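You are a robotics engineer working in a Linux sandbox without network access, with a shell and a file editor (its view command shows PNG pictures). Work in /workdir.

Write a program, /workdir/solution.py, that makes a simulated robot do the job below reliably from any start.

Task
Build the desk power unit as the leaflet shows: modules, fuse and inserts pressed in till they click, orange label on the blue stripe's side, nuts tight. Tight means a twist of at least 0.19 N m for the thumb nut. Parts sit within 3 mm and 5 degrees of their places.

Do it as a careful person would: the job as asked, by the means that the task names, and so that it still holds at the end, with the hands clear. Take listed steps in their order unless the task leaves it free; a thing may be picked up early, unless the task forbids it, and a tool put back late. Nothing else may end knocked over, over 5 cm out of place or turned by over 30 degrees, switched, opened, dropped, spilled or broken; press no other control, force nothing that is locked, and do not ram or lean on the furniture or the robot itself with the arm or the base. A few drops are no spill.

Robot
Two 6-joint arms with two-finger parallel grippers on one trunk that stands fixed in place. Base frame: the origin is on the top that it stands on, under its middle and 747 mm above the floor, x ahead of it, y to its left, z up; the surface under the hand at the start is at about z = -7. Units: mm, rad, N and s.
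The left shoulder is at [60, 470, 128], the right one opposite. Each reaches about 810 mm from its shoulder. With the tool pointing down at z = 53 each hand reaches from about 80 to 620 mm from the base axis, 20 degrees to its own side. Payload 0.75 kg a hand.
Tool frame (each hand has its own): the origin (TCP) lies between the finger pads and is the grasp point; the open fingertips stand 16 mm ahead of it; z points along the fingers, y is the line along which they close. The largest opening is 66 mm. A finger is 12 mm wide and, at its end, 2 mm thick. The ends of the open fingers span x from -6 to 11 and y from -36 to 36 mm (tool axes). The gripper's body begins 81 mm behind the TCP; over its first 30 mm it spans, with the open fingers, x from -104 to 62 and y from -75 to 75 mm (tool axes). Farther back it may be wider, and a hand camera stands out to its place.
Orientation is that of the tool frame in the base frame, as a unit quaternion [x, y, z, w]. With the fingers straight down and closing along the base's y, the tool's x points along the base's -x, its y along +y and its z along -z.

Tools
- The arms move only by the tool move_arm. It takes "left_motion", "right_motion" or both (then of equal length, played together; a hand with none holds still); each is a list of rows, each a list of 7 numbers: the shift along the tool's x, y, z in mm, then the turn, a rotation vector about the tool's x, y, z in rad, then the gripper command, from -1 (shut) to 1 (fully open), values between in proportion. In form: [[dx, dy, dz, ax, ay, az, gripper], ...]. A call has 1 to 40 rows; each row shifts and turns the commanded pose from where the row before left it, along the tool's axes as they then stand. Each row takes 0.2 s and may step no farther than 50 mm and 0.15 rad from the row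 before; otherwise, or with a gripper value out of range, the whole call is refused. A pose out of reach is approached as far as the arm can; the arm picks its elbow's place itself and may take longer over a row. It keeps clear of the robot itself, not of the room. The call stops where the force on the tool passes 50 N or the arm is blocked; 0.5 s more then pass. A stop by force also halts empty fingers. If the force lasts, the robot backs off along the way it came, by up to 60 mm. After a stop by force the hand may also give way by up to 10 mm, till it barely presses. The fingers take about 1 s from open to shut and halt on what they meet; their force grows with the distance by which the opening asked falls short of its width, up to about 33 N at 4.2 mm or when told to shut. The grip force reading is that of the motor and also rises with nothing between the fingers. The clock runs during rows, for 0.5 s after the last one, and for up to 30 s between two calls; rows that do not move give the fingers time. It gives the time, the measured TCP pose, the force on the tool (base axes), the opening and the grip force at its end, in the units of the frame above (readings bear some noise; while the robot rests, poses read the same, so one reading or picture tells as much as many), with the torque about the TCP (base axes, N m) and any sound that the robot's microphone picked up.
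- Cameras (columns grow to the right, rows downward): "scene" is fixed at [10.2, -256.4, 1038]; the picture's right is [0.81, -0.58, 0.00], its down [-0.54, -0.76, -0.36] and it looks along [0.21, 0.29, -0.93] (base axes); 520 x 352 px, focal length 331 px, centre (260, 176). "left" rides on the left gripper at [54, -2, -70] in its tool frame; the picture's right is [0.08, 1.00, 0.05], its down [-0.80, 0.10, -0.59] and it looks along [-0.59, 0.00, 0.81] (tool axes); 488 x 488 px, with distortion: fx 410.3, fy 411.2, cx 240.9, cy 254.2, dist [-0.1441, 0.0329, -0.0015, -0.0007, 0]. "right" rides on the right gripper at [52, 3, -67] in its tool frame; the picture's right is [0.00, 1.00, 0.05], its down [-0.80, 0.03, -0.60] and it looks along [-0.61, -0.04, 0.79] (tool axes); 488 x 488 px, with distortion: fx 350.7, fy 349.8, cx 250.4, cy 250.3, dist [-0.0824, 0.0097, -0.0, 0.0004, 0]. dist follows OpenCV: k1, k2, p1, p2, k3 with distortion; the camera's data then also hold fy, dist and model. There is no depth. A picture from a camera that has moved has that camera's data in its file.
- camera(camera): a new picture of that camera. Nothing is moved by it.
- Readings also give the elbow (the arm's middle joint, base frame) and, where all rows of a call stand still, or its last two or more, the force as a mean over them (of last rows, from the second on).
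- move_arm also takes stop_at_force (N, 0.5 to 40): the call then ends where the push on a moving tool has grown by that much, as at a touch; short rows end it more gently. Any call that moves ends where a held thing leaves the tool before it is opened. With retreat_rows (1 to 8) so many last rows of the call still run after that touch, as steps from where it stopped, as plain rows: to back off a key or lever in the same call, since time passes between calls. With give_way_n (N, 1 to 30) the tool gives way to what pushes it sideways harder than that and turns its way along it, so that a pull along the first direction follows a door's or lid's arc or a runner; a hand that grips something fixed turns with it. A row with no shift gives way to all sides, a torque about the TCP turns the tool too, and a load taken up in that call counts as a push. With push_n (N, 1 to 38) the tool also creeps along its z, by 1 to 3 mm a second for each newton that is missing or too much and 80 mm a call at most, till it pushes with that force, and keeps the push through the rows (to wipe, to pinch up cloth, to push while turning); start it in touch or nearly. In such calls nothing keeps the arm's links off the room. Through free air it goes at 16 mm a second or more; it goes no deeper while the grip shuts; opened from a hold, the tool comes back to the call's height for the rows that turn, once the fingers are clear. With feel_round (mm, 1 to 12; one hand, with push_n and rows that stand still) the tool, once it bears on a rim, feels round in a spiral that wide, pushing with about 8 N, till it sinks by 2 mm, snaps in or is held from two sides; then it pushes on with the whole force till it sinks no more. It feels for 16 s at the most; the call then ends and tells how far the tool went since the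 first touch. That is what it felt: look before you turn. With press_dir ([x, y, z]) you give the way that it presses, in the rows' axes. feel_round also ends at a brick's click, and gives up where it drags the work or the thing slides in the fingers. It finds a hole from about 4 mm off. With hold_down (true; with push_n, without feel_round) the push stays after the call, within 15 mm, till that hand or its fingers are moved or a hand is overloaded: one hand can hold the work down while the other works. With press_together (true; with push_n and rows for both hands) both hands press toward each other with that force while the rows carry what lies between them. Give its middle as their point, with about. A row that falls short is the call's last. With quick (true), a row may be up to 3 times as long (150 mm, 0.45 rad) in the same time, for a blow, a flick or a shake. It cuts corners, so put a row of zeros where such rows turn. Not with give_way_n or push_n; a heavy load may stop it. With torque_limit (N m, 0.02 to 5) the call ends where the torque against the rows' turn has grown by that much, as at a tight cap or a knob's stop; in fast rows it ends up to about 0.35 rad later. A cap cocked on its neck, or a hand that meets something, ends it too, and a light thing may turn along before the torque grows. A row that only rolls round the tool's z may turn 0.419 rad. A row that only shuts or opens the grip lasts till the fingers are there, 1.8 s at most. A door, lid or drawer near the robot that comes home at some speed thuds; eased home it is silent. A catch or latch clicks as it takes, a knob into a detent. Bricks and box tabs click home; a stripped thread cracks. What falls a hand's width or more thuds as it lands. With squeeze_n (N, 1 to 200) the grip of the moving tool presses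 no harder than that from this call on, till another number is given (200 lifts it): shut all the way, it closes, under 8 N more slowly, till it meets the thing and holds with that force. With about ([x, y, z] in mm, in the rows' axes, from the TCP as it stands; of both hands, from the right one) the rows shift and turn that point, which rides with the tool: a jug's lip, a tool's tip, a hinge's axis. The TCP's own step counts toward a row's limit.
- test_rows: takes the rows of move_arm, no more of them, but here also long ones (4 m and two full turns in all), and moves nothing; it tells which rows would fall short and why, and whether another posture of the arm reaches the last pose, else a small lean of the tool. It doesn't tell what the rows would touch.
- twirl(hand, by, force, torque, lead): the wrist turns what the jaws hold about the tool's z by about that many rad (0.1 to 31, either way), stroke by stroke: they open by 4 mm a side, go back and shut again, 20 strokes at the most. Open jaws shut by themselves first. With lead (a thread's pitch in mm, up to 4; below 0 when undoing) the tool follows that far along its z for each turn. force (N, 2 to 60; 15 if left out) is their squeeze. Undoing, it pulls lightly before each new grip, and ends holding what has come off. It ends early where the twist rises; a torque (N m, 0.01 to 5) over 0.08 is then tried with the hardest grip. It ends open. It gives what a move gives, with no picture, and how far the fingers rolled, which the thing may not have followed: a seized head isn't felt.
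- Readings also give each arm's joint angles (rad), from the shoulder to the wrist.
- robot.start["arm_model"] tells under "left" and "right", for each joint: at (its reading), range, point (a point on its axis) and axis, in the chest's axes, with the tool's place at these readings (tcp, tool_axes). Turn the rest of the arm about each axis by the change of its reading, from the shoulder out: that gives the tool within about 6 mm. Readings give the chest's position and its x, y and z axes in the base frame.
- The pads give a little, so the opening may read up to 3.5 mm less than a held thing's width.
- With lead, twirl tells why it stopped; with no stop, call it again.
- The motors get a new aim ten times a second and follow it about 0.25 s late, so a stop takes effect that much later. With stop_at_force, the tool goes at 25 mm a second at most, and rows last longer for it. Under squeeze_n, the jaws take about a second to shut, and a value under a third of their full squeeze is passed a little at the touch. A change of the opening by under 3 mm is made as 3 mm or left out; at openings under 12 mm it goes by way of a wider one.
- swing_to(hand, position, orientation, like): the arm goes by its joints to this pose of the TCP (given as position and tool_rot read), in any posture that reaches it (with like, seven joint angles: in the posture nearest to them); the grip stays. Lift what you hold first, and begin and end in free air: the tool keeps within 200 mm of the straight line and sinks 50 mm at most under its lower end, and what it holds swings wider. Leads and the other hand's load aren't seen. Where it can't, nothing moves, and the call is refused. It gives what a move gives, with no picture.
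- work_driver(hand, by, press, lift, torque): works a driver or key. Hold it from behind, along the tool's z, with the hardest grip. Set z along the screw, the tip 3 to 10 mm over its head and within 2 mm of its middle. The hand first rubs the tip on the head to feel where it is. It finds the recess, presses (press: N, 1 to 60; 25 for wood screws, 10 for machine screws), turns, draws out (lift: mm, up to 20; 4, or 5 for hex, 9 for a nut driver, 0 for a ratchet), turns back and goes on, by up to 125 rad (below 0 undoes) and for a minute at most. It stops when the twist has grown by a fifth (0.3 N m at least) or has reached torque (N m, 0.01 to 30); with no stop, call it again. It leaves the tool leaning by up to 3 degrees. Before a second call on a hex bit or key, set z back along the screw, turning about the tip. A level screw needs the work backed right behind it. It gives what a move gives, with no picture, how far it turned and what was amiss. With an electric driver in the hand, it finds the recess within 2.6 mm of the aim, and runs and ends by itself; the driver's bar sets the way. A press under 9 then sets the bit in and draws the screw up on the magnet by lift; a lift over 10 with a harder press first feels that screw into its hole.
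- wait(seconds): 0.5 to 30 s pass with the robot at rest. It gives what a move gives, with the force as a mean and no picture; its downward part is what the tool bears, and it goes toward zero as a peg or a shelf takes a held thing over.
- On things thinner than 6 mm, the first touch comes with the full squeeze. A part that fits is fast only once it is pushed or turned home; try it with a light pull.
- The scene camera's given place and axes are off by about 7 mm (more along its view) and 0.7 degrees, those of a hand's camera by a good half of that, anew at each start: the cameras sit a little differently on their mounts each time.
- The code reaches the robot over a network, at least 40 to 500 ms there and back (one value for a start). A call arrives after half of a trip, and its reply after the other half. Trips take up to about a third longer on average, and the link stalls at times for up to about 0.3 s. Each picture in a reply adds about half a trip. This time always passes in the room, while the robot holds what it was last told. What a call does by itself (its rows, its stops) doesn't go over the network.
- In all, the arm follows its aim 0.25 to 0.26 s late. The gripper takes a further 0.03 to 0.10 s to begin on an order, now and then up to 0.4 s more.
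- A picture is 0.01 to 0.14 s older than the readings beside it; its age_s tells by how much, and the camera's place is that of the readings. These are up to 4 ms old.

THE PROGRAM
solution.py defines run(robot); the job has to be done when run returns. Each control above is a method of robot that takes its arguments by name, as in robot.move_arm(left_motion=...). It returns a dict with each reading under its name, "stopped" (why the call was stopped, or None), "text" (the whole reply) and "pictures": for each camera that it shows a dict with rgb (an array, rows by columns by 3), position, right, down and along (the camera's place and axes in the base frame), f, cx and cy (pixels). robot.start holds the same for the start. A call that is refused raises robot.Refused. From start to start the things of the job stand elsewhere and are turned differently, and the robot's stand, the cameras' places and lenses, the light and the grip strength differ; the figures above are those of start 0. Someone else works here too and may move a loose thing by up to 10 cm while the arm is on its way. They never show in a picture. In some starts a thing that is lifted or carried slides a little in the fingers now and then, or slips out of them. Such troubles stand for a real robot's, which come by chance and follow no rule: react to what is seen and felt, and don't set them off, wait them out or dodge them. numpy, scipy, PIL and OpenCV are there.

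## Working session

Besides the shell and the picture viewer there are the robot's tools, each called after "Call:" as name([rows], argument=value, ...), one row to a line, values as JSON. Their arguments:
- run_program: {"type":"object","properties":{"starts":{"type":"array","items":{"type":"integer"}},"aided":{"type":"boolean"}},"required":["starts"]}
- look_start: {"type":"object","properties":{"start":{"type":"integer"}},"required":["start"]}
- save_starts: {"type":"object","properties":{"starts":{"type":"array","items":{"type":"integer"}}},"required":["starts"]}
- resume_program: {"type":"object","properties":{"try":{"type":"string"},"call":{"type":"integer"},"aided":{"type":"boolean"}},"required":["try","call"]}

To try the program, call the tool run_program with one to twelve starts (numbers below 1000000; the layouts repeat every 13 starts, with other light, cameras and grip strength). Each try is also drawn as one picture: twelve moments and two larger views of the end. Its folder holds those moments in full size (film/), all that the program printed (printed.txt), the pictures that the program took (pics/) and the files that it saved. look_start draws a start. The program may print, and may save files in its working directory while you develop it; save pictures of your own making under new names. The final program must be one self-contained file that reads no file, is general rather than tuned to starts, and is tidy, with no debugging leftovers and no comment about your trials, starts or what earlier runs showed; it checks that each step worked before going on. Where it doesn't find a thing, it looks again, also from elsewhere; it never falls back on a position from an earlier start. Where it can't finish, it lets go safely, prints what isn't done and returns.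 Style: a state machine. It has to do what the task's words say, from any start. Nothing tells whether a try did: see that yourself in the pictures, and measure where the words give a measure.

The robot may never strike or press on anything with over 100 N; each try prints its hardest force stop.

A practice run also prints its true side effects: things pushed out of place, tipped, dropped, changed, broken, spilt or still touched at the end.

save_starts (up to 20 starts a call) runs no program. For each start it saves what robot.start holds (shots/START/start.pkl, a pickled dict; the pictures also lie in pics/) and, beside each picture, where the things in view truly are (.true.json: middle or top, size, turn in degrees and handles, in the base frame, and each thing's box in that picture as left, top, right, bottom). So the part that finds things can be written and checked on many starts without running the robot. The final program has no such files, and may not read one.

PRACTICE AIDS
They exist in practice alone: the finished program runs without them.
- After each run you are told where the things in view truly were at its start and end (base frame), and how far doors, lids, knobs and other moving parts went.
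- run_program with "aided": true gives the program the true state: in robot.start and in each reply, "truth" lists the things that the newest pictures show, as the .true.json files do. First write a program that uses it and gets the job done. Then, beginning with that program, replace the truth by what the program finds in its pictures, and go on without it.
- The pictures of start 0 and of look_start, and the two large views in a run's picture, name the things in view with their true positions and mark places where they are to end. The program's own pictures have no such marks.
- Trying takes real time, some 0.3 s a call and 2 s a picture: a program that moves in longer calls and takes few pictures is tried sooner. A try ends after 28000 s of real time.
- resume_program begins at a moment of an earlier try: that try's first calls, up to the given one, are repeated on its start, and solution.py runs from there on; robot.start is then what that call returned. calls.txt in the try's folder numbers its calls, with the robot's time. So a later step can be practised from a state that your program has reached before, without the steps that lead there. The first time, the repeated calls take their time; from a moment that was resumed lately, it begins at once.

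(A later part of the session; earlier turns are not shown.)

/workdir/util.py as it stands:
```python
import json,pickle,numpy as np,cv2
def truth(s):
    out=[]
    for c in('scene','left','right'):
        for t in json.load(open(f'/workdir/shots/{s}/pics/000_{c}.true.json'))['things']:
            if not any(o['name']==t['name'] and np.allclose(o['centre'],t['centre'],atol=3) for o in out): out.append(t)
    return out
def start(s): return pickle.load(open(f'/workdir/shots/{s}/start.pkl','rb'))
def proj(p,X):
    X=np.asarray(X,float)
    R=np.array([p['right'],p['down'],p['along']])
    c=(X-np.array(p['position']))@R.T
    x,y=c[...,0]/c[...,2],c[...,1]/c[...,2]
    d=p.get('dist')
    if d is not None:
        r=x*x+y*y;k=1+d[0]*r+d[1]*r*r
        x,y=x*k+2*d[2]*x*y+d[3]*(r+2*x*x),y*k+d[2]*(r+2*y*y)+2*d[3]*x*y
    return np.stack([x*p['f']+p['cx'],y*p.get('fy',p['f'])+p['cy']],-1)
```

```bash
cd /workdir && cat src/h_plan.py; sed -n 1,260p src/i_job.py
```

```text
# --------------------------------------------------------------------------------------
# Choosing grasps, places to set a part down, and ways through the room.
# --------------------------------------------------------------------------------------

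LANE_X = 270.0
NO_WAY = 1000.0


def hand_boxes(gap):
    """The fingers, the camera and the gripper's body in the tool's frame, on the side of its +y."""
    y = gap / 2
    return np.array([[(-4, y, 8), (10, y + 5, 16)], [(-10, y, -10), (13, y + 13, 8)],
                     [(-20, y, -35), (20, y + 25, -10)], [(-32, 0, -81), (30, y + 42, -35)],
                     [(30, 0, -100), (70, 24, -62)], [(-40, 0, -230), (62, max(62, y + 42), -81)],
                     [(-104, 0, -145), (-40, 62, -104)]])


def box_distance(points, boxes):
    """For each box, how far the nearest point is outside it."""
    beyond = abs(points[:, None] - boxes.mean(1)) - np.diff(boxes, axis=1)[:, 0] / 2
    return (norm(np.maximum(beyond, 0)) + np.minimum(beyond.max(2), 0)).min(0, initial=200)


def squeeze_cost(distance, scale):
    return np.logaddexp(0, (scale - distance) / scale * 2).sum() + np.maximum(-distance, 0).sum()


def hand_cost(pose, gap, cloud):
    """How tight it is for the hand at this pose among the points of the cloud."""
    local = apply(inv(pose), cloud)
    local = local[(abs(local[:, 0]) < 140) & (abs(local[:, 1]) < 110) & (local[:, 2] < 50)]
    local[:, 1] = abs(local[:, 1])
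    return squeeze_cost(box_distance(local, hand_boxes(gap)), np.array([3, 3, 4, 6, 8, 10, 10]))


def level_enough(tools):
    """Whether the fingers close level and the tool points more or less down."""
    return (abs(tools[..., 2, 1]) < 0.18) & (tools[..., 2, 2] < -np.cos(53 * DEG))


def pose_cost(arm, tool, gap, cloud):
    """How awkward this pose of the tool is for the arm."""
    slack = min(arm.slack(tool), arm.slack(shift(z=70) @ tool) + 0.1)
    if slack < 0.1:
        return NO_WAY
    lean = np.arccos(min(1.0, -tool[2, 2]))
    return 1 + (lean / (25 * DEG)) ** 2 + squeeze_cost(slack - 0.1, 0.08) + hand_cost(tool, gap, cloud)


def around(pose, cloud):
    return cloud[norm(cloud - place(pose)) < 270]


class Hold:
    """An arm's grasp: the tool's pose in a part's frame. Only a square one will do to build the part in."""

    def __init__(self, arm, grasp, width, square, cost):
        self.arm, self.grasp, self.width, self.square, self.cost = arm, grasp, width, square, cost
        self.opening = min(FULL_GAP, width + 16)


def holds_of(kind, size, arms):
    spins = np.arange(0, 2 * np.pi - 0.01, np.pi if kind is FRAME else min(kind.period, np.pi / 2))
    ways = [(shift(x, 0, kind.head * size) @ turn(Z * spin), kind.period < np.pi / 2 or abs(np.sin(spin)) < 0.1, abs(x) / 30)
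            for spin in spins for x in ((-45, 0, 45) if kind is FRAME else (0,))]
    if kind in (INSERT, CARRIER):
        ways += [(pose @ turn(X * skew * DEG), False, 1) for pose, _, _ in ways for skew in (-18, 18)]
        ways += [(shift(z=kind.top / 2 * size) @ turn(X * side * np.pi / 2), False, 3) for side in (-1, 1)]
    widths = [np.ptp(kind.shape.cloud @ pose[:3, 1]) * size for pose, _, _ in ways]
    return [Hold(arm, pose @ turn(Y * pitch * DEG) @ DOWN @ shift(*-PAD), width, square, cost)
            for (pose, square, cost), width in zip(ways, widths) for pitch in range(-180, 180, 15) for arm in arms]


class Leg:
    """The first part of the cheapest chain of grasps that takes a part to its seat: a hold, and either the
    seat's number or a stop at which the part is set down. Tool poses like the shunned ones count as dearer."""

    def __init__(self, arms, bench, part, seats, shunned):
        self.arms, self.part, self.cloud = arms, part, bench.cloud(part)
        self.holds = holds_of(part.kind, part.belief.size, arms)
        self.grasps = np.array([hold.grasp for hold in self.holds])
        self.stops, self.stop_costs = [], np.zeros((0, len(self.holds)))
        square = np.array([hold.square for hold in self.holds])
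        self.seat_costs = np.array([self.costs_at(seat, bench.cloud(part, bench.trough), square)
                                    + 20 * np.minimum((seat @ self.grasps)[:, 2, 0], 0) ** 2 for seat in seats])
        first = self.costs_at(part.pose, self.cloud)
        for tool in shunned:
            apart = inv(tool) @ part.pose @ self.grasps
            first += 3 * ((norm(apart[:, :3, 3]) < 20) & (np.trace(apart, axis1=1, axis2=2) > 3.8))
        if (first + self.costs_to_go()[0]).min() > first.min() + self.seat_costs.min() + 2:
            self.add_stops()
        held, lying = self.costs_to_go()
        best = (first + held).argmin()
        self.hold, self.cost, self.seat, self.stop = self.holds[best], first[best] + held[best], None, None
        if self.seat_costs[:, best].min() <= held[best]:
            self.seat = self.seat_costs[:, best].argmin()
        elif self.stops:
            self.stop = self.stops[(self.stop_costs[:, best] + lying).argmin()]

    def costs_at(self, pose, cloud, allowed=True):
        """The cost of each hold while the part has this pose."""
        tools, costs, cloud = pose @ self.grasps, np.full(len(self.holds), NO_WAY), around(pose, cloud)
        for index in np.flatnonzero(level_enough(tools) & allowed):
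            hold = self.holds[index]
            costs[index] = hold.cost + pose_cost(hold.arm, tools[index], hold.opening, cloud)
        return costs

    def add_stops(self):
        """Also considers setting the part down on the way, to turn it or to hand it to the other arm."""
        part, kind, belief = self.part, self.part.kind, self.part.belief
        grid = lattice(np.arange(130, 480, 15.0), np.arange(-360, 361, 15.0)).reshape(-1, 2)
        room = cKDTree(self.cloud[:, :2]).query(grid)[0] - 0.7 * kind.length * belief.size
        reach = np.array([norm(grid - arm.shoulder[:2]) for arm in self.arms])
        own = reach[np.argmin([norm(place(part.pose) - arm.shoulder) for arm in self.arms])]
        spots = []
        for worth, count in ((np.minimum(room, 40) - np.maximum(reach.max(0) - 540, 0) / 3, 4),
                             (np.minimum(room, 150) - reach.max(0) / 9, 2), (np.minimum(room, 90) - abs(own - 380) / 6, 1)):
            worth[room < 8] = -NO_WAY
            for _ in range(count):
                if worth.max() > -NO_WAY:
                    spots.append(grid[worth.argmax()])
                    worth[norm(grid - spots[-1]) < 50] = -NO_WAY
        stances, (lean, spin) = {(kind.leans[0], 0)}, part.stance
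        if abs(lean - kind.leans[0]) > 20 or lean and spin:
            stances |= {(lean, spin) for lean in kind.leans for spin in range(0, 360 if lean % 180 else 1, 90)}
        self.stops = [(spot, yaw, lean, spin) for spot in spots for lean, spin in sorted(stances)
                      for yaw in np.arange(12) * 30 * DEG]
        for spot, yaw, lean, spin in self.stops:
            pose = upright((*spot, belief.table), yaw) @ sized(kind.face(lean, spin), belief.size)
            self.stop_costs = np.vstack([self.stop_costs, self.costs_at(pose, self.cloud) + 0.5])

    def costs_to_go(self):
        """The least cost from each hold on, and from each stop on."""
        held = self.seat_costs.min(0)
        for _ in range(4):
            lying = (self.stop_costs + held).min(1)
            held = np.minimum(held, (self.stop_costs + lying[:, None]).min(0, initial=2 * NO_WAY))
        return held, lying


def route(arm, goal, cloud):
    """Three paths of joint angles that lead up, across and down to the goal."""
    start, routes = arm.pose, []
    if arm.load:
        in_hand, points = inv(start) @ arm.load.pose, arm.load.shape.cloud * arm.belief.size
    for rise, first, second in itertools.product((0, 30, 60, 100, 150), (0, 0.5, 1), (0, 0.5, 1)):
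        height = min(start[2, 3], goal[2, 3]) + rise
        over = [shift(z=max(0, height - pose[2, 3])) @ pose for pose in (start, goal)]
        lane = [shift((LANE_X - pose[0, 3]) * share) @ pose for pose, share in zip(over, (first, second))]
        bends = [start, over[0], *lane, over[1], goal]
        routes.append((norm(np.diff([place(pose) for pose in bends], axis=0)).sum() / 300, bends))
    best = np.inf, None
    for cost, (_, up, a, b, down, _) in sorted(routes, key=lambda one: one[0]):
        if cost >= best[0]:
            break
        paths = arm.line(start, up), arm.line(up, a) + arm.sweep(a, b) + arm.line(b, down), arm.line(down, goal)
        tight = 0
        for pose in map(arm.forward, itertools.chain(*paths)):
            near = around(pose, cloud)
            cramp = hand_cost(pose, arm.gap, near + Z * 10) + 40 * max(0, 0.03 - arm.slack(pose))
            if arm.load:
                cramp += squeeze_cost(box_distance(apply(inv(pose @ in_hand), near), np.array([[points.min(0), points.max(0)]])), 8)
            tight = max(tight, cramp) + cramp / 20
            if cost + tight >= best[0]:
                break
        else:
            best = cost + tight, paths
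    return best[1]
# --------------------------------------------------------------------------------------
# The job: the leaflet's steps, and the state machine that works through them.
# --------------------------------------------------------------------------------------


class Step:
    """A part's way into the trough: it meets its seat at the height mouth over its home and is let go at the height
    loose. A part that clicks is then pressed home with the fingertips, these being press_gap apart."""

    def __init__(self, kind, home, mouth, loose, press_gap=None):
        self.kind, self.home, self.mouth, self.loose, self.press_gap = kind, shift(*home), mouth, loose, press_gap
        self.seats = [self.home @ turn(Z * spin) for spin in np.arange(0, 2 * np.pi - 0.01, kind.period)]


def bay(number):
    return (number - 2.5) * PITCH


MODULES = SWITCH, FUSE_MODULE, SOCKET, SOCKET, DATA, CHARGER
STEPS = ([Step(kind, (bay(number), 0, RIM - PLATE_FOOT), 29.0, 1.0, 34) for number, kind in enumerate(MODULES)]
         + [Step(INSERT, (bay(4) + x, 3.19, 32.4), 16.9, 4.0, 9) for x in (-10.68, 10.68)]
         + [Step(CARRIER, (bay(1), 0, 31.4), 18.8, 4.0, 7), Step(FRAME, (0, 0, RIM), STUD_TOP - RIM, 0.0)]
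         + [Step(NUT, (x, 0, RIM + FRAME_TOP), 13.5, 6.8) for x in (-STUD_X, STUD_X)])

# Where each hand stands to survey its side of the bench: ahead, aside, and turned inward by so many degrees.
LOOKOUTS = ((200, 0, -90), (440, 180, -60), (260, 420, 0), (200, 480, 0), (320, 420, 30), (440, 420, 60),
            (440, 240, 90), (200, 120, 90), (440, 180, 180), (320, 420, 150))
MOST_SETBACKS = 8
STROKE_END = 2.9
TWIST_WANTED, TWIST_ENOUGH = 0.38, 0.26


class Job:
    """Each state is a method that does its part of the work, checks it, and gives the next state."""

    def __init__(self, robot):
        self.robot, self.belief = robot, Belief()
        self.arms = [Arm(robot, self.belief, name) for name in ("left", "right")]
        self.bench = Bench(self.belief, self.arms)
        self.trough, self.steps = self.bench.trough, list(STEPS)
        self.part = self.leg = self.seat = self.origin = self.last_seen = None
        self.shunned, self.floors, self.fast = [], [0], False
        self.setbacks = self.plans = self.fastenings = self.clarity = 0

    def run(self, state):
        while state:
            note("state", self, state)
            try:
                state = state()
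            except (Trouble, self.robot.Refused) as trouble:
                print(f"Setback: {trouble}.")
                note("say", "TROUBLE", trouble)
                self.setbacks += 1
                state = self.recover if self.setbacks <= MOST_SETBACKS + 3 else None
        for step in self.steps:
            print(f"Not done: the {step.kind.name} is not built in.")

    @property
    def step(self):
        return self.steps[0]

    # ---- States ----

    def survey(self):
        """Looks over the whole bench and finds all that is on it."""
        pictures = [self.look_from(arm, pose) for arm, pose in self.lookouts()]
        scene = self.scene()
        bench = self.bench
        bench.search([thing for thing in bench.missing if thing.kind.length > 200], [scene],
                     witnesses=pictures, least=0.95)
        bench.search(bench.missing, pictures)
        bench.search(bench.missing, pictures, any_lean=True)
        bench.carve_clutter(pictures + [scene])
        if self.trough.base is None:
            raise Trouble("the trough is nowhere to be seen")
        return self.choose

    def choose(self):
        """Takes up the next step, with the part for it that lies nearest."""
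        if not self.steps:
            return self.finish
        self.last_seen = place(self.in_trough(self.step.home))
        self.part = min((thing for thing in self.bench.things if thing.kind is self.step.kind),
                        key=lambda thing: np.inf if thing.base is None else norm(place(thing.pose) - self.last_seen))
        self.shunned, self.floors, self.setbacks, self.plans = [], [0], 0, 0
        self.belief.loosen([Belief.TABLE, Belief.SIZE], [1.5, 0.004])
        for arm in self.arms:
            self.belief.loosen(arm.slots[:6], JOINT_ERROR / 8)
        return self.plan

    def hunt(self):
        """Looks for the part round where it was seen last, and then farther and farther off."""
        views = sorted(self.lookouts(), key=lambda view: norm((apply(view[1], (-110, 0, 0)) - self.last_seen)[:2]))
        pictures = []
        for some in (views[:3], views[3:6], views[6:12], views[12:], []):
            pictures += [self.look_from(*view) for view in sorted(some, key=lambda view: view[0].name)]
            self.bench.search([self.part], pictures[-len(some):], True, self.floors, least=0.95 if some else 0.75)
            if self.part.base is not None:
                self.seat = min(self.step.seats, key=lambda seat: norm(rotvec(self.offset(seat))))
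                return self.settle_in() if self.is_in() else self.plan
        self.setbacks += MOST_SETBACKS // 2
        raise Trouble(f"the {self.part.kind.name} is nowhere to be seen")

    def plan(self):
        """Picks the hand and the grasp, and where that hand is to take the part."""
        if self.part.base is None:
            return self.hunt
        self.plans += 1
        seats = self.step.seats
        self.leg = Leg(self.arms, self.bench, self.part, [self.in_trough(seat) for seat in seats], self.shunned)
        note("leg", self)
        if self.leg.cost >= NO_WAY or self.plans > 4 * MOST_SETBACKS:
            self.lose_part()
            raise Trouble(f"there is no way to fetch the {self.part.kind.name}")
        self.seat = None if self.leg.stop else seats[self.leg.seat]
        return self.inspect

    def inspect(self):
        """Sees from above whether the part still lies as the plan has it."""
        part, hold, arm = self.part, self.leg.hold, self.leg.hold.arm
        planned, self.last_seen = part.pose, place(part.pose)
        tool = planned @ hold.grasp
        pitch, cloud = np.arcsin(tool[2, 0]), around(tool, self.bench.cloud())
        inward = unit((arm.shoulder - place(tool)) * (1, 1, 0))
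        views = []
        for share, pull, rise in itertools.product((1, 0.6, 0.3, 0), (0, 15, -15, 30, -30), (50, 30)):
            view = shift(*inward * pull + Z * rise) @ tool @ turn(Y * -pitch * share) @ shift(20, 0, -40)
            cost = hand_cost(view, hold.opening, cloud + Z * 20) + 40 * max(0, 0.12 - arm.slack(view))
            views.append((cost + (abs(pull) - rise) / 50 - share / 2, view))
        arm.set_gap(hold.opening)
        self.shunned.append(tool)
        self.go(arm, min(views, key=lambda view: view[0])[1])
        self.shunned.pop()
        self.bench.search([part], [arm.snap()], True, {0, part.base[2, 3]}, least=max(0.75, 0.9 - self.plans / 80))
        return self.pick if self.lies_as(planned) else self.plan

    def pick(self):
        """Grips the part and lifts it a little."""
        part, hold, arm = self.part, self.leg.hold, self.leg.hold.arm
        planned = part.pose
        self.shunned.append(planned @ hold.grasp)
        self.glide(arm, shift(z=6) @ planned @ hold.grasp @ shift(z=-18))
        fit = part.recognise(arm.snap(), self.bench.things)
        if not (fit and fit.good and self.lies_as(planned)):
            self.shunned.pop()
            arm.glide(shift(z=30) @ arm.pose)
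            return self.plan
        arm.settle(part.pose @ hold.grasp @ shift(z=-20), within=2.5, tries=2)
        self.glide(arm, part.pose @ hold.grasp, pace=5)
        arm.settle(part.pose @ hold.grasp, within=0.8, tries=2)
        arm.set_gap(0, squeeze_n=200)
        note("say", "gap", arm.gap, hold.width, unnudge(inv(part.pose @ hold.grasp) @ arm.pose))
        if not hold.width - (4 if hold.square else 9) < arm.gap < hold.width + 3:
            raise Trouble(f"the fingers did not close on the {part.kind.name} as they should")
        self.origin = place(part.base)[:2], yaw_of(part.base), *part.stance, part.base[2, 3]
        part.ride(arm, hold.grasp)
        arm.load = part
        arm.clicked = self.other(arm).clicked = False
        self.glide(arm, shift(z=22) @ arm.pose, pace=10)
        if not part.track(arm.snap(), self.bench.things) and self.seat is not None:
            raise Trouble(f"the {part.kind.name} sits badly in the fingers")
        self.shunned.pop()
        return self.relay if self.seat is None else self.bring

    def relay(self):
        """Sets the part down where it can be gripped anew."""
        self.set_down(self.leg.hold.arm, *self.leg.stop)
        return self.plan

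    def bring(self):
        """Carries the part to just over its seat."""
        arm, mouth = self.leg.hold.arm, self.step.mouth
        self.go(arm, self.aim(mouth + 30))
        if not self.trough.track(arm.snap(), self.bench.things):
            self.find_trough()
            self.go(arm, self.aim(mouth + 30))
        if self.step.kind is FRAME:
            helper = self.other(arm)
            end = np.sign(apply(inv(self.trough.pose), helper.shoulder)[0])
            lookout = shift(end * STUD_X, 0, STUD_TOP + 85) @ turn(Z * np.pi * (end < 0)) @ turn(Y * 30 * DEG)
            helper.set_gap(FULL_GAP)
            self.go(helper, self.in_trough(lookout) @ DOWN, alone=False)
        self.glide(arm, self.aim(mouth + 12), pace=8)
        return self.enter

    def enter(self):
        """Lines the part up by sight, lowers it into its seat, feeling for that if need be, and lets go."""
        arm, step = self.leg.hold.arm, self.step
        self.clarity = 0
        for attempt in range(7):
            self.line_up(arm, turn(Z * 2.4 * attempt)[:3, 0] * min(attempt, 3) / 4)
            hover = arm.pose[2, 3]
            self.lower(arm, feel=step.kind is not NUT or attempt % 2)
            if self.is_in():
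                state = self.settle_in()
                self.let_go(arm)
                return state
            arm.glide(shift(z=hover + 7 - arm.pose[2, 3]) @ arm.pose, pace=3)
        self.put_back(arm)
        if step.kind is FUSE_MODULE:
            self.part.votes[self.part.stance] -= 3
        raise Trouble(f"the {step.kind.name} does not go into its seat")

    def check(self):
        """Looks whether the part is in its seat, and whether it is home and fast there."""
        part, step = self.part, self.step
        arm, spot = self.best_hand(step.home @ shift(z=step.kind.top), FULL_GAP)
        arm.set_gap(max(arm.gap, 45))
        for distance in (25, 50):
            self.go(arm, self.touching(spot) @ shift(z=-distance))
            picture = arm.snap()
            part.sit(self.trough, sized(self.seat @ shift(z=self.height() / 2), self.belief.size))
            if self.trough.track(picture, self.bench.things) and part.track(picture, self.bench.things):
                break
        else:
            self.lose_part(fell=True)
            raise Trouble(f"the {step.kind.name} does not show in its seat")
        note("height", self, "check")
        self.fast |= self.has_clicked()
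        if self.fast and self.height() < 2:
            self.bench.things.remove(part)
            self.bench.built.append(part)
            self.trough.shape = self.trough.shape.joined(part.shape, place(step.home))
            self.steps.pop(0)
            return self.choose
        self.fastenings += 1
        if self.fastenings % 4:
            return self.tighten if step.kind is NUT else self.press
        if self.height() > step.loose + 3 and not self.has_clicked():
            part.rest(place(part.pose), yaw_of(part.pose), 0, floor=part.pose[2, 3] - self.belief.table)
        raise Trouble(f"the {step.kind.name} does not go home")

    def press(self):
        """Presses the part down with the fingertips, harder and harder, till it clicks."""
        step = self.step
        gap = (step.press_gap or 49) * self.belief.size
        arm, spot = self.best_hand(step.home @ shift(z=min(step.kind.top, PLATE_TOP)), gap)
        arm.set_gap(gap)
        above = shift(z=max(self.height(), 0) + 5) @ self.touching(spot)
        self.go(arm, shift(z=8) @ above)
        self.trough.track(arm.snap(), self.bench.things)
        above = shift(z=max(self.height(), 0) + 5) @ self.touching(spot)
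        self.glide(arm, above, pace=4)
        arm.settle(above, TIP, within=0.8)
        arm.glide(self.touching(spot), pace=2, rest=3)
        heard, strain = self.fast, 0
        for force in (10, 8, 8, 7, 6, 6, 5, 5) if step.press_gap else (8,):
            if arm.force[2] > (15 if heard else 28 if arm.clicked else 41) or arm.reply["stopped"]:
                break
            heard = arm.clicked
            strain += arm.push_down(min(force, 44 - arm.force[2], 4 if heard else force))
            note("say", "  push", arm.force, arm.clicked, arm.reply["stopped"])
        if not arm.reply["stopped"]:
            arm.follow([arm.joints - strain], pace=10)
        arm.glide(shift(z=20) @ arm.pose, pace=10)
        return self.check

    def tighten(self):
        """Runs the nut down and twists it tight, while the other hand holds the unit down at its far end."""
        far_end = shift(-self.step.home[0, 3], 0, RIM + FRAME_TOP)
```

```bash
cd /workdir && sed -n 260,530p src/i_job.py; cat hooks.py build.py t4.py ed.py
```

```text
        far_end = shift(-self.step.home[0, 3], 0, RIM + FRAME_TOP)
        arm = min(self.arms, key=lambda arm: norm(place(self.part.pose) - arm.shoulder)
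                  - norm(place(self.in_trough(far_end)) - arm.shoulder))
        self.go(arm, shift(z=60) @ self.on_nut(arm, -STROKE_END, PAD))
        helper = self.hold_down(self.other(arm), far_end)
        peaks = []
        for _ in range(14):
            self.grip_nut(arm, -STROKE_END, PAD * (0.4, 1, 1), squeeze=18)
            if not arm.roll_to(STROKE_END, pace=0.3, torque_limit=0.11):
                peaks.append(self.twist_nut(arm))
                self.fast = peaks[-1] > TWIST_WANTED or sum(peak > TWIST_ENOUGH for peak in peaks) > 1
                if self.fast:
                    break
        self.let_go(arm)
        helper.glide(shift(z=60) @ helper.pose, pace=10)
        return self.check

    def recover(self):
        """Frees the hands after a setback, and goes on from what the pictures then show."""
        for arm in self.arms:
            if arm.load and arm.gap < 3:
                arm.load = None
                self.lose_part(fell=True)
            if arm.load and self.has_clicked():
                arm.load = None
                self.settle_in()
            if arm.load:
                self.put_back(arm)
            elif arm.pose[2, 3] < 120:
                self.let_go(arm)
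        if self.setbacks > MOST_SETBACKS:
            return self.finish
        if not self.part:
            return self.survey
        self.find_trough()
        return self.check if self.part.holder else self.plan

    def finish(self):
        for arm in self.arms:
            self.go(arm, arm.park, alone=False)
            arm.set_gap(FULL_GAP)

    # ---- Moving ----

    def other(self, arm):
        return self.arms[arm is self.arms[0]]

    def go(self, arm, pose, alone=True):
        """Takes a hand to a pose by a clear way; unless told otherwise, the other hand gets out of the way first."""
        other = self.other(arm)
        if alone and norm(place(other.pose) - place(other.park)) > 60:
            self.go(other, other.park, alone=False)
        hand = apply(other.pose, lattice((-104, -20, 62), (-70, 0, 70), (-200, -140, -85)).reshape(-1, 3))
        for path in route(arm, pose, np.vstack([self.bench.cloud(arm.load), hand])):
            if not arm.follow(path):
                raise Trouble(f"the {arm.name} arm was stopped: {arm.reply['stopped']}")
        if norm(place(arm.pose) - place(pose)) > 12:
            self.glide(arm, pose, within=45)

    def glide(self, arm, pose, pace=20, within=15):
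        if not arm.glide(pose, pace) or norm(place(arm.pose) - place(pose)) > within:
            raise Trouble(f"the {arm.name} hand did not get where it was sent")

    def line_up(self, arm, aside):
        """Brings the held part to just over its seat's mouth, and so far aside."""
        kind = self.step.kind
        hover, within = (self.step.mouth + 5, 0.7) if kind is FRAME else (self.step.mouth + 3, 0.45)
        self.watch()
        self.glide(arm, shift(*aside) @ self.aim(hover), pace=2)
        for _ in range(2):
            self.watch()
            foot = place(inv(arm.pose) @ self.part.pose)
            arm.settle(shift(*aside) @ self.aim(hover), foot, within, radius=max(35, kind.length / 2))

    def lower(self, arm, feel):
        """Lowers the held part into its seat as far as it goes freely."""
        step = self.step
        arm.glide(shift(z=step.mouth - 6 - self.height()) @ arm.pose, pace=1.2)
        if step.kind is FRAME:
            self.watch()
        note("height", self, "down")
        before = step.mouth
        for push in (5, 7, 9, 11):
            height = self.height()
            stuck, before = height > before - 2.5, height
            if height < step.loose + 2 or not self.is_in_line() or stuck and (self.is_in() or not feel):
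                return
            if stuck:
                arm.play([arm.reading] * 3, push_n=push, feel_round=3, press_dir=(-arm.pose[2, :3]).tolist())
            else:
                arm.glide(self.aim(step.loose), pace=3)
            self.watch()
            feel = self.height() < step.mouth - 2.5
            note("height", self, "felt" if stuck else "in")

    def let_go(self, arm):
        arm.load = None
        if arm.grip == -1:
            arm.set_gap(max(arm.gap + 13, 20), squeeze_n=200)
        arm.glide(shift(z=12) @ arm.pose @ shift(z=-25), pace=10)

    def put_back(self, arm):
        arm.glide(shift(z=35) @ arm.pose, pace=6)
        self.set_down(arm, *self.origin)

    def set_down(self, arm, spot, yaw, lean, spin, floor=0.0):
        part = arm.load
        rest = upright((*spot, self.belief.table + floor), yaw) @ sized(part.kind.face(lean, spin), self.belief.size)
        self.go(arm, shift(z=22) @ rest @ inv(part.pose) @ arm.pose)
        part.track(arm.snap(), self.bench.things)
        arm.glide(shift(z=-1.5) @ rest @ inv(part.pose) @ arm.pose, pace=4)
        part.rest(spot, yaw, lean, spin, floor)
        self.let_go(arm)

    def best_hand(self, spot, gap, arms=None):
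        """The arm that can best set its fingertips on this spot of the unit, and the spot turned to suit it."""
        def cost(arm, turned):
            tool = self.touching(turned)
            return pose_cost(arm, tool, gap, cloud) + abs(arm.inverse(tool) - arm.joints).sum() / 12

        cloud = self.bench.cloud(self.trough, self.part)
        spots = [spot @ turn(Z * spin) @ turn(Y * pitch * DEG) for spin in (0, np.pi) for pitch in (0, -10, 10, -20, 20)]
        return min(itertools.product(arms or self.arms, spots), key=lambda choice: cost(*choice))

    def hold_down(self, arm, spot):
        """Sets the fingertips down on the frame, to both sides of a stud."""
        gap = 41 * self.belief.size
        _, spot = self.best_hand(spot, gap, [arm])
        arm.set_gap(gap)
        self.go(arm, shift(z=45) @ self.touching(spot), alone=False)
        for height, pace in ((22, 10), (0, 3)):
            self.trough.track(arm.snap(), self.bench.things)
            self.glide(arm, shift(z=height) @ self.touching(spot), pace)
        arm.push_down(8)
        return arm

    def on_nut(self, arm, roll, point):
        """The upright pose in which this point of the tool is in the nut's head and the wrist is rolled so far."""
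        head = shift(*apply(self.part.pose, Z * (NUT.head + 0.5) * self.belief.size)) @ DOWN
        return head @ turn(Z * (roll - arm.side * (arm.inverse(head) + arm.angles - arm.joints)[5])) @ shift(*-point)

    def grip_nut(self, arm, roll, point, squeeze):
        """Takes a new grip on the nut; gives the twist that the wrist shows when it turns freely."""
        arm.set_gap(38 * self.belief.size)
        arm.roll_to(roll - 0.05)
        arm.roll(0.05)
        idle = arm.twist
        self.part.sit(self.trough, sized(self.seat @ shift(z=self.height()), self.belief.size))
        for _ in range(4):
            picture = arm.snap()
            if not (self.trough.track(picture, self.bench.things) and self.part.track(picture, self.bench.things)):
                raise Trouble("the thumb nut does not show on its stud")
            goal = self.on_nut(arm, roll, point)
            above = arm.pose[2, 3] - goal[2, 3]
            if above < 4:
                break
            self.glide(arm, shift(z=18 * (above > 25)) @ goal, pace=6)
        arm.settle(goal, point, within=0.8)
        arm.set_gap(0, squeeze_n=squeeze)
        note("height", self, "gripped %.1f" % arm.gap)
        if abs(arm.gap - 24.3 * self.belief.size) > 3:
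            raise Trouble("the fingers missed the thumb nut")
        return max(idle, 0)

    def twist_nut(self, arm):
        """Turns the nut on slowly with the hardest grip; gives the most twist that it bore."""
        idle, peak = self.grip_nut(arm, min(arm.side * arm.angles[5], STROKE_END - 0.8), PAD, squeeze=200), 0
        for _ in range(14):
            arm.roll(0.04, pace=0.03)
            peak = max(peak, arm.twist - idle)
            note("say", "  twist %.2f %.2f" % (arm.twist, idle), arm.gap)
            if peak > TWIST_WANTED:
                break
        return peak

    # ---- Seeing ----

    def lookouts(self):
        return [(arm, upright((ahead, -arm.side * aside, 240), arm.side * turned * DEG) @ DOWN)
                for arm in self.arms for ahead, aside, turned in LOOKOUTS]

    def look_from(self, arm, pose):
        self.go(arm, pose)
        arm.set_gap(FULL_GAP)
        return arm.snap(keep=True)

    def scene(self):
        for arm in sorted(self.arms, key=lambda arm: -norm(place(arm.pose) - place(arm.park)))[:1]:
            self.go(arm, arm.park)
        return overview(self.robot, self.belief)

    def find_trough(self):
        before = self.trough.base
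        self.bench.search([self.trough], [self.scene()])
        if self.trough.base is None:
            self.trough.base = before
            self.bench.search([self.trough], [self.look_from(arm, pose) for arm, pose in self.lookouts()
                                              if not arm.load and abs(pose[1, 3]) < 200])
        if self.trough.base is None:
            self.trough.base = before
            raise Trouble("the trough is nowhere to be seen")

    def watch(self):
        """Sees where the held part and the trough now are, with each hand that is near them."""
        for arm in self.arms if self.step.kind is FRAME else [self.part.holder]:
            picture = arm.snap()
            clarity = self.part.track(picture, self.bench.things)
            if not clarity or arm.load and clarity < self.clarity - 0.25:
                raise Trouble(f"the {self.part.kind.name} has shifted in the fingers")
            if not self.trough.track(picture, self.bench.things):
                raise Trouble("the trough does not show where it should")
            if arm.load:
                self.clarity = max(self.clarity, clarity)

    def lose_part(self, fell=False):
        """Forgets where the part is; one that fell may lie on the unit or in its seat."""
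        step = self.step
        self.last_seen = place(self.part.pose)
        self.part.base = self.part.holder = None
        if fell:
            levels = step.home[2, 3] + step.loose, step.home[2, 3] + step.mouth / 2, RIM, RIM + FRAME_TOP
            self.floors = {0, *(4 * round((FEET + level) * self.belief.size / 4) for level in levels)}

    def settle_in(self):
        """Takes note that the part lies in its seat; gives the state that follows."""
        self.part.sit(self.trough, sized(self.seat @ shift(z=self.height()), self.belief.size))
        self.fastenings, self.fast = 0, self.step.kind is FRAME
        return self.check

    def has_clicked(self):
        return bool(self.step.press_gap) and any(arm.clicked for arm in self.arms)

    def is_in_line(self):
        offset = self.offset(self.seat)
        return norm(offset[:2, 3]) < 5.5 and norm(rotvec(offset)) < 20 * DEG

    def is_in(self):
        return self.is_in_line() and self.height() < self.step.loose + 0.35 * (self.step.mouth - self.step.loose)

    def lies_as(self, planned):
        if self.part.base is None:
            return False
        change = unnudge(inv(planned) @ self.part.pose)
        return norm(change[:3]) < 20 and norm(change[3:]) < 14 * DEG

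    def in_trough(self, local):
        return self.trough.pose @ sized(local, self.belief.size)

    def touching(self, spot):
        """The tool's pose with its fingertips on a spot of the unit."""
        return self.in_trough(spot) @ DOWN @ shift(*-TIP)

    def aim(self, height):
        """The tool's pose that holds the part so high over its home."""
        return self.in_trough(self.seat @ shift(z=height)) @ inv(self.part.pose) @ self.part.holder.pose

    def offset(self, seat):
        return inv(self.in_trough(seat)) @ self.part.pose

    def height(self):
        """How high the part is over its home; for the frame, its higher end."""
        ends = np.outer((-1, 1), X) * STUD_X * self.belief.size * (self.step.kind is FRAME)
        return apply(self.offset(self.seat), ends)[:, 2].max() / self.belief.size


def run(robot):
    job = Job(robot)
    job.run(job.survey)
# dev: logging, pictures and checkpoints for the built program
import sys,time,pickle,io,os,copyreg,numpy as np,cv2
from ex import Log
np.set_printoptions(precision=1,suppress=True,linewidth=200);cv2.setNumThreads(1)
G=None;F=None;R=None;LAST=[None,[]];STATE=[''];T0=time.process_time()
def say(*a,**k): print(*a,file=F,**k)
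def six(P): return G['unnudge'](P)*[1,1,1,57.3,57.3,57.3]
def draw(pic,items,k=2):
    im=cv2.resize(np.clip(pic.rgb*245/np.percentile(pic.rgb[::4,::4],99.5),0,255).astype(np.uint8)[:,:,::-1],None,fx=k,fy=k,interpolation=cv2.INTER_CUBIC)
    for i,f in enumerate(items):
        for u in pic.project(G['apply'](f.view,f.trace.points)): cv2.circle(im,tuple((((u+.5)*k-.5)*16).astype(int)),16,[(0,255,0),(255,0,255)][i%2],-1,cv2.LINE_AA,4)
    cv2.imwrite('f%04d.jpg'%R.count,im,[1,80])
def fit(o,pic,f,extra=''):
    if LAST[0] is not pic: LAST[:]=pic,[]
    if f: LAST[1].append(f)
    draw(pic,LAST[1]);say('   #%d'%R.count,o.kind.name[:9],f and 'q%.2f c%.2f x%.1f n%d'%(f.quality,f.colouring,np.linalg.norm(f.x),f.count),extra,'' if f and f.good else 'BAD')
def votes(v): return '{'+' '.join('%d/%d:%.1f'%(*k,x) for k,x in v.items())+'}' if len(v)>1 else ''
def note(tag,*a):
    if tag=='say': say(*a)
    elif tag=='state':
        j,s=a;STATE[0]=s.__name__;say('== %s %s call %d t%.0f cpu%.0f'%(s.__name__,j.steps[0].kind.name if j.steps else '',R.count,max(x.reply['time'] for x in j.arms),time.process_time()-T0))
        if s.__name__ in('choose','plan','bring','enter','tighten','recover','hunt','check'): save(j,s.__name__)
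    elif tag=='fit': fit(*a)
    elif tag=='recognise':
        a[0].last_fit=a[1:]
        if STATE[0]=='pick': fit(*a,votes(a[0].votes))
    elif tag=='identify':
        o,out,pics=a;out=sorted(out,key=lambda x:-x[0])
        say('   id',o.kind.name,*['%.2f'%w+('' if v['base'] is None else '@%d,%d,%d y%d l%d %s'%(*v['base'][:3,3],G['yaw_of'](v['base'])*57.3,max(v['votes'],key=v['votes'].get)[0],votes(v['votes']) if i==0 else '')) for i,(w,_,_,v) in enumerate(out[:3])],sep=' | ')
        if STATE[0]!='survey':
            v=[x[3] for x in out if 'last_fit' in x[3]];fit(o,*v[0]['last_fit']) if v else draw(pics[0],[])
    elif tag=='leg':
        j=a[0];l=j.leg;t=j.part.pose@l.hold.grasp;say('  leg',l.hold.arm.name,'pitch %.0f cost %.1f'%(np.arcsin(t[2,0])*57.3,l.cost),t[:3,3],'sq' if l.hold.square else '',l.seat,l.stop or '')
    elif tag=='height':
        j=a[0];say(' ',a[1],'h%.1f'%j.height(),six(G['inv'](j.in_trough(j.seat))@j.part.pose),[x.name for x in j.arms if x.clicked] or '')
class P(pickle.Pickler):
    def persistent_id(s,o):
        if o is R: return('robot',)
        if isinstance(o,G['Kind']): return('kind',o.name)
        if isinstance(o,G['Step']): return('step',G['STEPS'].index(o))
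        if isinstance(o,(G['Picture'],G['Fit'])): return('none',)
        if isinstance(o,type) and G.get(o.__name__) is o and o.__module__==G['__name__']: return('class',o.__name__)
class U(pickle.Unpickler):
    def persistent_load(s,p):
        return {'robot':lambda:R,'none':lambda:None,'class':lambda:G[p[1]],'step':lambda:G['STEPS'][p[1]],'kind':lambda:[k for k in G.values() if isinstance(k,G['Kind']) and k.name==p[1]][0]}[p[0]]()
def save(j,state):
    if j.leg: vars(j.leg).update(holds=None,grasps=None,cloud=None,stop_costs=None,stops=None,seat_costs=None)
    P(open('state%d_%s.pkl'%(R.count,state),'wb')).dump(j)
class Loud(Log):
    def put(s,n,k,r):
        Log.put(s,n,k,r)
        if r.get('stopped') or r.get('heard') or 'short' in r.get('text',''): say('   !',s.count+1,r.get('stopped') or '',r.get('heard') or '',[l for l in r['text'].splitlines() if 'short' in l] or '')
    def __getattr__(s,n):
        f=Log.__getattr__(s,n)
        def g(**k):
            for a in (JOB[0].arms if JOB and n=='move_arm' and RNG else ()):
                if a.name+'_motion' not in k: continue
                if not a.load: DROP.pop(a.name,0);continue
                DROP[a.name]=DROP.get(a.name,RNG.integers(2,9) if RNG.random()<.35 else -1)-1
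                if DROP[a.name]==0:
                    say('DROP',a.load.kind.name,STATE[0],a.load.pose[:3,3])
                    for v in (min(1,(a.gap+10-33.2)/32.8),-1): f(**{a.name+'_motion':[[0]*6+[v]]})
            return f(**k)
        return g
JOB=[];DROP={};RNG=None
def main(g,robot,resume=None):
    global G,F,R,RNG
    n=int(os.getcwd().split("start")[-1].split("_")[0]);RNG=np.random.default_rng(n) if 1000<=n<2000 else None
    G=g;F=open('out.txt','w',buffering=1);R=Loud(robot)
    try:
        if resume:
            n,state=os.path.basename(resume)[5:-4].split('_');R.count=int(n);j=U(open('/workdir/runs/'+resume,'rb')).load()
            for a in j.arms: a.read(robot.start)
        else: j=G['Job'](R);state='survey'
        JOB.append(j);j.run(getattr(j,state));say('END left',len(j.steps),'cpu %.0f'%(time.process_time()-T0))
    except Exception:
        import traceback;say(traceback.format_exc());raise
# build.py final | dev [RUN/stateN_x.pkl]
import glob,sys,re
s='\n\n'.join(open(f).read() for f in sorted(glob.glob('/workdir/src/*.py')))
if sys.argv[1]=='final': s=''.join(l for l in s.splitlines(True) if not l.strip().startswith('note('))
else: s+='''

import sys; sys.path.insert(0,'/workdir')
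import hooks
note=hooks.note
def run(robot): hooks.main(globals(),robot,%r)
'''%(sys.argv[2] if len(sys.argv)>2 else None)
open('/workdir/solution.py','w').write(s)
# re-run the searches of a stretch of a run: t4.py RUN state_call cam_from cam_to
from dev import *
import sys,dev
def note(tag,o,out,*g):
    if tag=='identify':
        out=sorted(out,key=lambda x:-x[0])
        print('  ',*['%.2f'%w+('' if v['base'] is None else '@%d,%d,%d y%d %s'%(*v['base'][:3,3],yaw_of(v['base'])*57.3,hooks.votes(v['votes']) if i==0 and len(v['votes'])>1 else max(v['votes'],key=v['votes'].get))) for i,(w,_,_,v) in enumerate(out[:4])],sep=' | ')
dev.note=note
T=Tape(sys.argv[1]);ims=[]
for spec in sys.argv[2:]:
    a,b=map(int,spec.split('-'));n,_,p=[x for x in T.states if x[0]<=a][-1];hooks.G=vars(dev);hooks.R=T;j=hooks.U(open(p,'rb')).load();pics=[]
    for t in j.bench.things:
        if t is not j.trough: t.shape=t.kind.shape
    j.trough.shape.spots=[(*s,False)[:3] for s in j.trough.shape.spots]
    for i in range(n+1,b+1):
        nm,k,r=T.L[i];T.now=r
        for arm in j.arms:
            if arm.name+'_motion' in k: arm.read(r)
            if k.get('camera')==arm.name: pics.append(arm.snap(True))
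    j.part.base=None;t0=time.time();j.bench.search([j.part],pics,True,j.floors)
    tr=T.truth(b,j.part.kind.name);print(spec,'%.0fs'%(time.time()-t0),[(t['centre'],t['yaw'],t['tilt']) for t in tr],j.part.base is not None and np.arccos(j.part.pose[2,2])/DEG)
    if j.part.base is not None:
        pic=max(pics,key=j.part.share_in);ims.append(draw(pic,[(j.part.shape,j.part.view_at(pic,j.belief.x))],crop=170))
mont(ims,'v/m.png',6,1)
def sub(f,a,b,n=1):
    f=f if '.' in f else __import__('glob').glob('/workdir/src/%s_*.py'%f)[0]
    s=open(f).read();assert a in s,(f,a);open(f,'w').write(s.replace(a,b,n))
def between(f,a,z,b):
    "replace from a up to (not including) z; z None = to the end"
    f=f if '.' in f else __import__('glob').glob('/workdir/src/%s_*.py'%f)[0]
    s=open(f).read();i=s.index(a);j=s.index(z,i+1) if z else len(s);open(f,'w').write(s[:i]+b+s[j:])
```

```bash
cd /workdir && cat dev.py && cat t_find.py && cat s.py && time python t4.py 027_start1002 92-95 99-108 235-243
```

```text
# dev: load the src modules into one namespace
import glob as _g,sys as _s
_s.path.insert(0,'/workdir')
for _f in sorted(_g.glob('/workdir/src/*.py')): exec(compile(open(_f).read(),_f,'exec'),globals())
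def note(*a): pass
from ex import load
from mont import mont
import util,pickle,time
np.set_printoptions(precision=2,suppress=True,linewidth=170)
def draw(pic,items,k=2,crop=None,im=None):
    g=np.clip(pic.rgb*245/np.percentile(pic.rgb,99.5),0,255).astype(np.uint8)[:,:,::-1]
    im=cv2.resize(g,None,fx=k,fy=k,interpolation=cv2.INTER_CUBIC);P=[]
    for i,(sh,view) in enumerate(items):
        t=Trace(pic,sh,view,spacing=4);P.append(t.pixels)
        for u in t.pixels: cv2.circle(im,tuple((((u+.5)*k-.5)*16).astype(int)),14,[(0,255,0),(255,0,255),(0,255,255),(255,255,0)][i%4],-1,cv2.LINE_AA,4)
    if crop and len(P[0]):
        c=np.clip((P[0].mean(0)*k).astype(int),crop*k//2,np.array(im.shape[1::-1])-crop*k//2).astype(int);r=int(crop*k//2)
        im=im[c[1]-r:c[1]+r,c[0]-r:c[0]+r]
    return im
def tool(r,h):
    T=np.eye(4);T[:3,:3]=Rotation.from_quat(r[h+'_tool_rot']).as_matrix();T[:3,3]=r[h+'_position'];return T
def dimfit(make,d,dsig,obs,rounds=4,reach=4):
    """obs: list of [pic, viewfn(x), x, priorfn]; joint fit of dims d and per-picture x"""
    d=np.array(d,float);d0=d.copy();dsig=np.array(dsig,float)
    for it in range(rounds):
        sh=make(d);shs=[make(d+e) for e in np.eye(len(d))*1e-3]
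        H=np.diag(1/dsig**2);g=(d0-d)/dsig**2;Q=[]
        blur=max(.8,reach/2*.6**it)
        for o in obs:
            pic,vf,x,pr=o[:4]
            v=vf(x);t=Trace(pic,sh,v,spacing=4).search(int(max(3,blur*2.5)));eye=place(inv(v))
            if len(t.points)<5: continue
            def mv(s):
                e=s.edges_from(eye)[t.index];P=e[:,:3]+(e[:,3:6]-e[:,:3])*t.part[:,None]
                return ((pic.project(apply(v,P))-t.pixels)*t.across).sum(1)
            Jd=np.stack([mv(s)/1e-3 for s in shs],1)
            m,Jx=jacobian(lambda y:t.moved(vf(y)),x);p,Jp=jacobian(pr,x)
            r,w=t.pull(m,blur)
            A=Jx.T@(w[:,None]*Jx)+Jp.T@Jp;B=Jx.T@(w[:,None]*Jd);a=Jx.T@(w*r)-Jp.T@p
            H+=Jd.T@(w[:,None]*Jd)-B.T@np.linalg.solve(A,B);g+=Jd.T@(w*r)-B.T@np.linalg.solve(A,a)
            Q.append((o,A,B,a,t.support(v).mean()))
        s=np.linalg.solve(H,g);d+=s
        for o,A,B,a,_ in Q: o[2]=o[2]+np.linalg.solve(A,a-B@s)
    print('dims',d,'\n  +-',np.sqrt(np.diag(inv(H))),'q %.2f'%np.mean([q[-1] for q in Q]))
    return d
def plot(series,w=500,h=330,title=''):
    im=np.full((h,w,3),255,np.uint8);A=np.vstack([np.c_[x,y] for x,y in series]);lo,hi=A.min(0),A.max(0);hi=np.maximum(hi,lo+1e-6)
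    f=lambda P:np.c_[35+(P[:,0]-lo[0])/(hi[0]-lo[0])*(w-45),h-20-(P[:,1]-lo[1])/(hi[1]-lo[1])*(h-35)].astype(np.int32)
    for t in np.linspace(0,1,5):
        v=lo+(hi-lo)*t;u=f(v[None])[0];cv2.line(im,(35,u[1]),(w,u[1]),(220,)*3);cv2.putText(im,'%.2f'%v[1],(0,u[1]),0,.35,0);cv2.putText(im,'%.1f'%v[0],(u[0]-15,h-5),0,.35,0)
    for i,(x,y) in enumerate(series):
        c=[(200,0,0),(0,0,220),(0,150,0),(200,0,200),(0,140,200),(0,0,0)][i%6];P=f(np.c_[x,y]);cv2.polylines(im,[P],False,c,1,cv2.LINE_AA)
        for u in P: cv2.circle(im,tuple(u),2,c,-1)
    cv2.putText(im,title,(40,12),0,.45,0);return im
KIND={k.name:k for k in list(globals().values()) if isinstance(k,Kind)}
def tpose(t):
    T=upright(t['centre'],t['yaw']*DEG)
    if t['name']=='socket trough': T=T@shift(4.5)
    if t['tilt']>60: T=T@turn(Y*t['tilt']*DEG*(-1 if t['name'][0]=='n' else 1))
    return T@shift(z=-t['size'][2]/2)
def trest(t):
    k=KIND[t['name']];c=np.array(t['centre']);yaw=t['yaw']*DEG;lean=min(k.leans,key=lambda l:abs(l-t['tilt']))
    if k is TROUGH: c=apply(upright(c,yaw),(4.5,0,0))
    if k is CARRIER: yaw+=np.pi
    if k in(HOLDER,LEAFLET): yaw-=np.pi/2
    return c,yaw,k.face(lean)
class Replay:
    def __init__(s,d,first=False): s.L=load(d,first);s.start=s.L[0][2]
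    def camera(s,camera): return s.now
    def truth(s):
        out=[]
        for n,k,r in s.L:
            for t in r.get('truth',[]):
                if not any(o['name']==t['name'] and np.allclose(o['centre'],t['centre'],atol=6) for o in out): out.append(t)
        return out
    def pictures(s,B,arms):
        for n,k,r in s.L:
            if n=='note': s.note=k
            elif n=='camera':
                s.now=r;yield overview(s,B) if k['camera']=='scene' else arms[k['camera']].snap(True)
            else:
                for a in arms.values():
                    if a.name+'_motion' in k or k.get('hand')==a.name: a.read(r)
def survey(n):
    R=Replay(_g.glob('/workdir/runs/'+('023_start%d'%n if isinstance(n,int) else n))[0],not isinstance(n,int));B=Belief();A={h:Arm(R,B,h) for h in('left','right')}
    return B,A,list(R.pictures(B,A)),R.truth()
import hooks,os,functools
class Tape:
    "Tape(run).at(call) -> job (last checkpoint, tracked up to the call), picture"
    def __init__(s,run):
        s.d=_g.glob('/workdir/runs/%s'%run)[0];s.L=[];f=open(s.d+'/log.pkl','rb')
        while True:
            try: s.L.append(pickle.load(f))
            except Exception: break
        s.states=sorted((int(os.path.basename(p)[5:].split('_')[0]),os.path.getmtime(p),p) for p in _g.glob(s.d+'/state*.pkl'));s.start=s.L[0][2]
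        w=open(s.d+'/out.txt').readline().split();s.L=[('x',{},{})]*int(w[w.index('call')+1])+s.L
    def camera(s,camera):
        p=s.now['pictures'][camera];return {'pictures':{camera:{**p,'rgb':cv2.imdecode(p['rgb'],1)}}}
    def cams(s,a,b): return [i for i in range(a,min(b+1,len(s.L))) if s.L[i][0]=='camera']
    def truth(s,call,name): return [t for t in s.L[call][2].get('truth',[]) if t['name']==name]
    def at(s,call,track=True):
        n,_,p=[x for x in s.states if x[0]<call][-1];hooks.G=globals();hooks.R=s;j=hooks.U(open(p,'rb')).load()
        for t in j.bench.things:
            if t is not j.trough: t.shape=t.kind.shape
        for i in range(n+1,call+1):
            nm,k,r=s.L[i];s.now=r
            for a in j.arms:
                if a.name+'_motion' in k: a.read(r)
                if k.get('camera')==a.name:
                    pic=a.snap()
                    if track and j.trough.share_in(pic)>.05: j.trough.track(pic,j.bench.things)
            if k.get('camera')=='scene': pic=overview(s,j.belief)
        return j,pic
from dev import *
import sys,dev
N={}
def note(tag,o,out,*g):
  if tag=='identify': N[o]=sorted([(int(100*x[0]),place(x[3]['base'])) for x in out[1:]],key=lambda x:-x[0])
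dev.note=note
for n in sys.argv[1:]:
    n=int(n) if n.isdigit() else n
    B,A,P,T=survey(n);W=Bench(B,A.values());t0=time.time()
    W.search(W.things[:3],P[-1:],witnesses=P[:-1],least=.95);t1=time.time();W.search(W.missing,P[:-1]);out=[]
    for o in W.things:
        C=[trest(t) for t in T if t['name']==o.kind.name];tag=o.kind.name[:3]+o.kind.name.split()[-1][0].upper()
        false=[w for w,p in N[o] if min(norm((c[0]-p)[:2]) for c in C)>40]
        s='%s%s'%(tag,N[o][0][0] if N[o] else '')+('/%d'%false[0] if false else '')
        if o.base is None: s+=' MISSING'
        else:
            o.lean,o.spin=o.stance;st=o.base@nudge(B.x[o.slots]);c=min(C,key=lambda c:norm((c[0]-place(st))[:2]));d=norm((c[0]-place(st))[:2])
            e=wrap(yaw_of(st)+o.spin*DEG*(o.lean==0)-c[1],o.kind.period if o.lean==0 or o.kind is HOLDER else np.pi/2 if o.kind is CARRIER else 2*np.pi)/DEG
            if d>(14 if o.kind is not LEAFLET else 30) or (abs(e)>11 and o.kind is not NUT) or (o.lean and o.spin): s+='(d%.0f y%.0f s%d)'%(d,e,o.spin)
        out.append(s)
    print(n,'%.0f+%.0fs'%(t1-t0,time.time()-t1),'sz%+.3f'%(B.size-[t for t in T if t['name']=='cover frame'][0]['size'][0]/338),*out,flush=True)
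# s.py RUNPREFIX : one line per step
import sys,glob,re
for d in sorted(glob.glob('/workdir/runs/%s*'%sys.argv[1])):
    print('#####',d.split('/')[-1]);cur='';qs=[]
    def flush():
        global cur,qs
        if cur and (len(sys.argv)>2 or re.search(r'BAD|HUN|!!|\[| d.* d|PRE.*PRE|TIG.*TIG|REL.*REL',cur) or qs and min(qs)<.45): print(cur,'q%.2f'%min(qs) if qs else '')
        cur='';qs=[]
    for l in open(d+'/out.txt'):
        w=l.split()
        if not w: continue
        if w[0]=='==':
            if w[1] in('choose','finish') and w[2]!='call': flush();cur='%s@%s %s'%(w[2][:4]+w[3][:1],w[-3],w[-2])
            elif w[1] in('hunt','relay','tighten','press','survey'): cur+=' '+w[1][:3].upper()
        elif w[0]=='DROP': cur+=' DROP:'+w[3]
        elif w[0]=='slid' and 0: cur+=' sl'
        elif w[0]=='leg': cur+=' %s%s/%s'%(w[1][0],w[3],w[5])
        elif w[0][0]=='#':
            m=re.search(r' q([\d.]+)',l)
            if 'BAD' in l: cur+=' BAD'+w[0]+w[1][:3]
            elif m: qs.append(float(m[1]))
        elif w[0] in('down','felt','in','check'): cur+=' %s%.0f'%(w[0][0],float(w[1][1:]))
        elif w[0]=='!': cur+=' snap' if 'snap' in w else '' if 'it sank' in l or 'torque' in l else ' [%s]'%re.sub(r'stopped in row|\(.*?\)|; the comm.*',"",l.strip())[2:70]
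        elif w[0]=='TROUBLE': cur+='\n    !!'+l[8:].strip()
        elif w[0] in('END','Traceback') or 'Error' in w[0]: flush();print(l.strip()[:200])
    flush()
   | 0.79@128,59,0 y118 {180/0:3.2 180/90:3.6 180/180:2.8 180/270:3.2} | 0.75
92-95 1s [([118.0, 51.0, 18.0], 30.0, 85)] 177.3893243375699
   | 1.01@123,57,0 y-156 {180/0:10.1 180/90:7.4 180/180:9.8 180/270:7.4} | 0.95@267,70,0 y-117 (180, 0) | 0.75
99-108 1s [([118.0, 51.0, 18.0], 30.0, 85)] 179.0866967393947
   | 1.29@196,171,0 y-136 {180/0:14.0 180/90:10.6 180/180:13.6 180/270:10.6} | 1.18@196,206,0 y-48 (180, 90) | 0.86@224,136,0 y130 (180, 0) | 0.75
235-243 3s [([194.0, 166.0, 17.0], 46.0, 175)] 178.39565626566014
real	0m6.277s
user	0m7.489s
sys	0m0.228s
```

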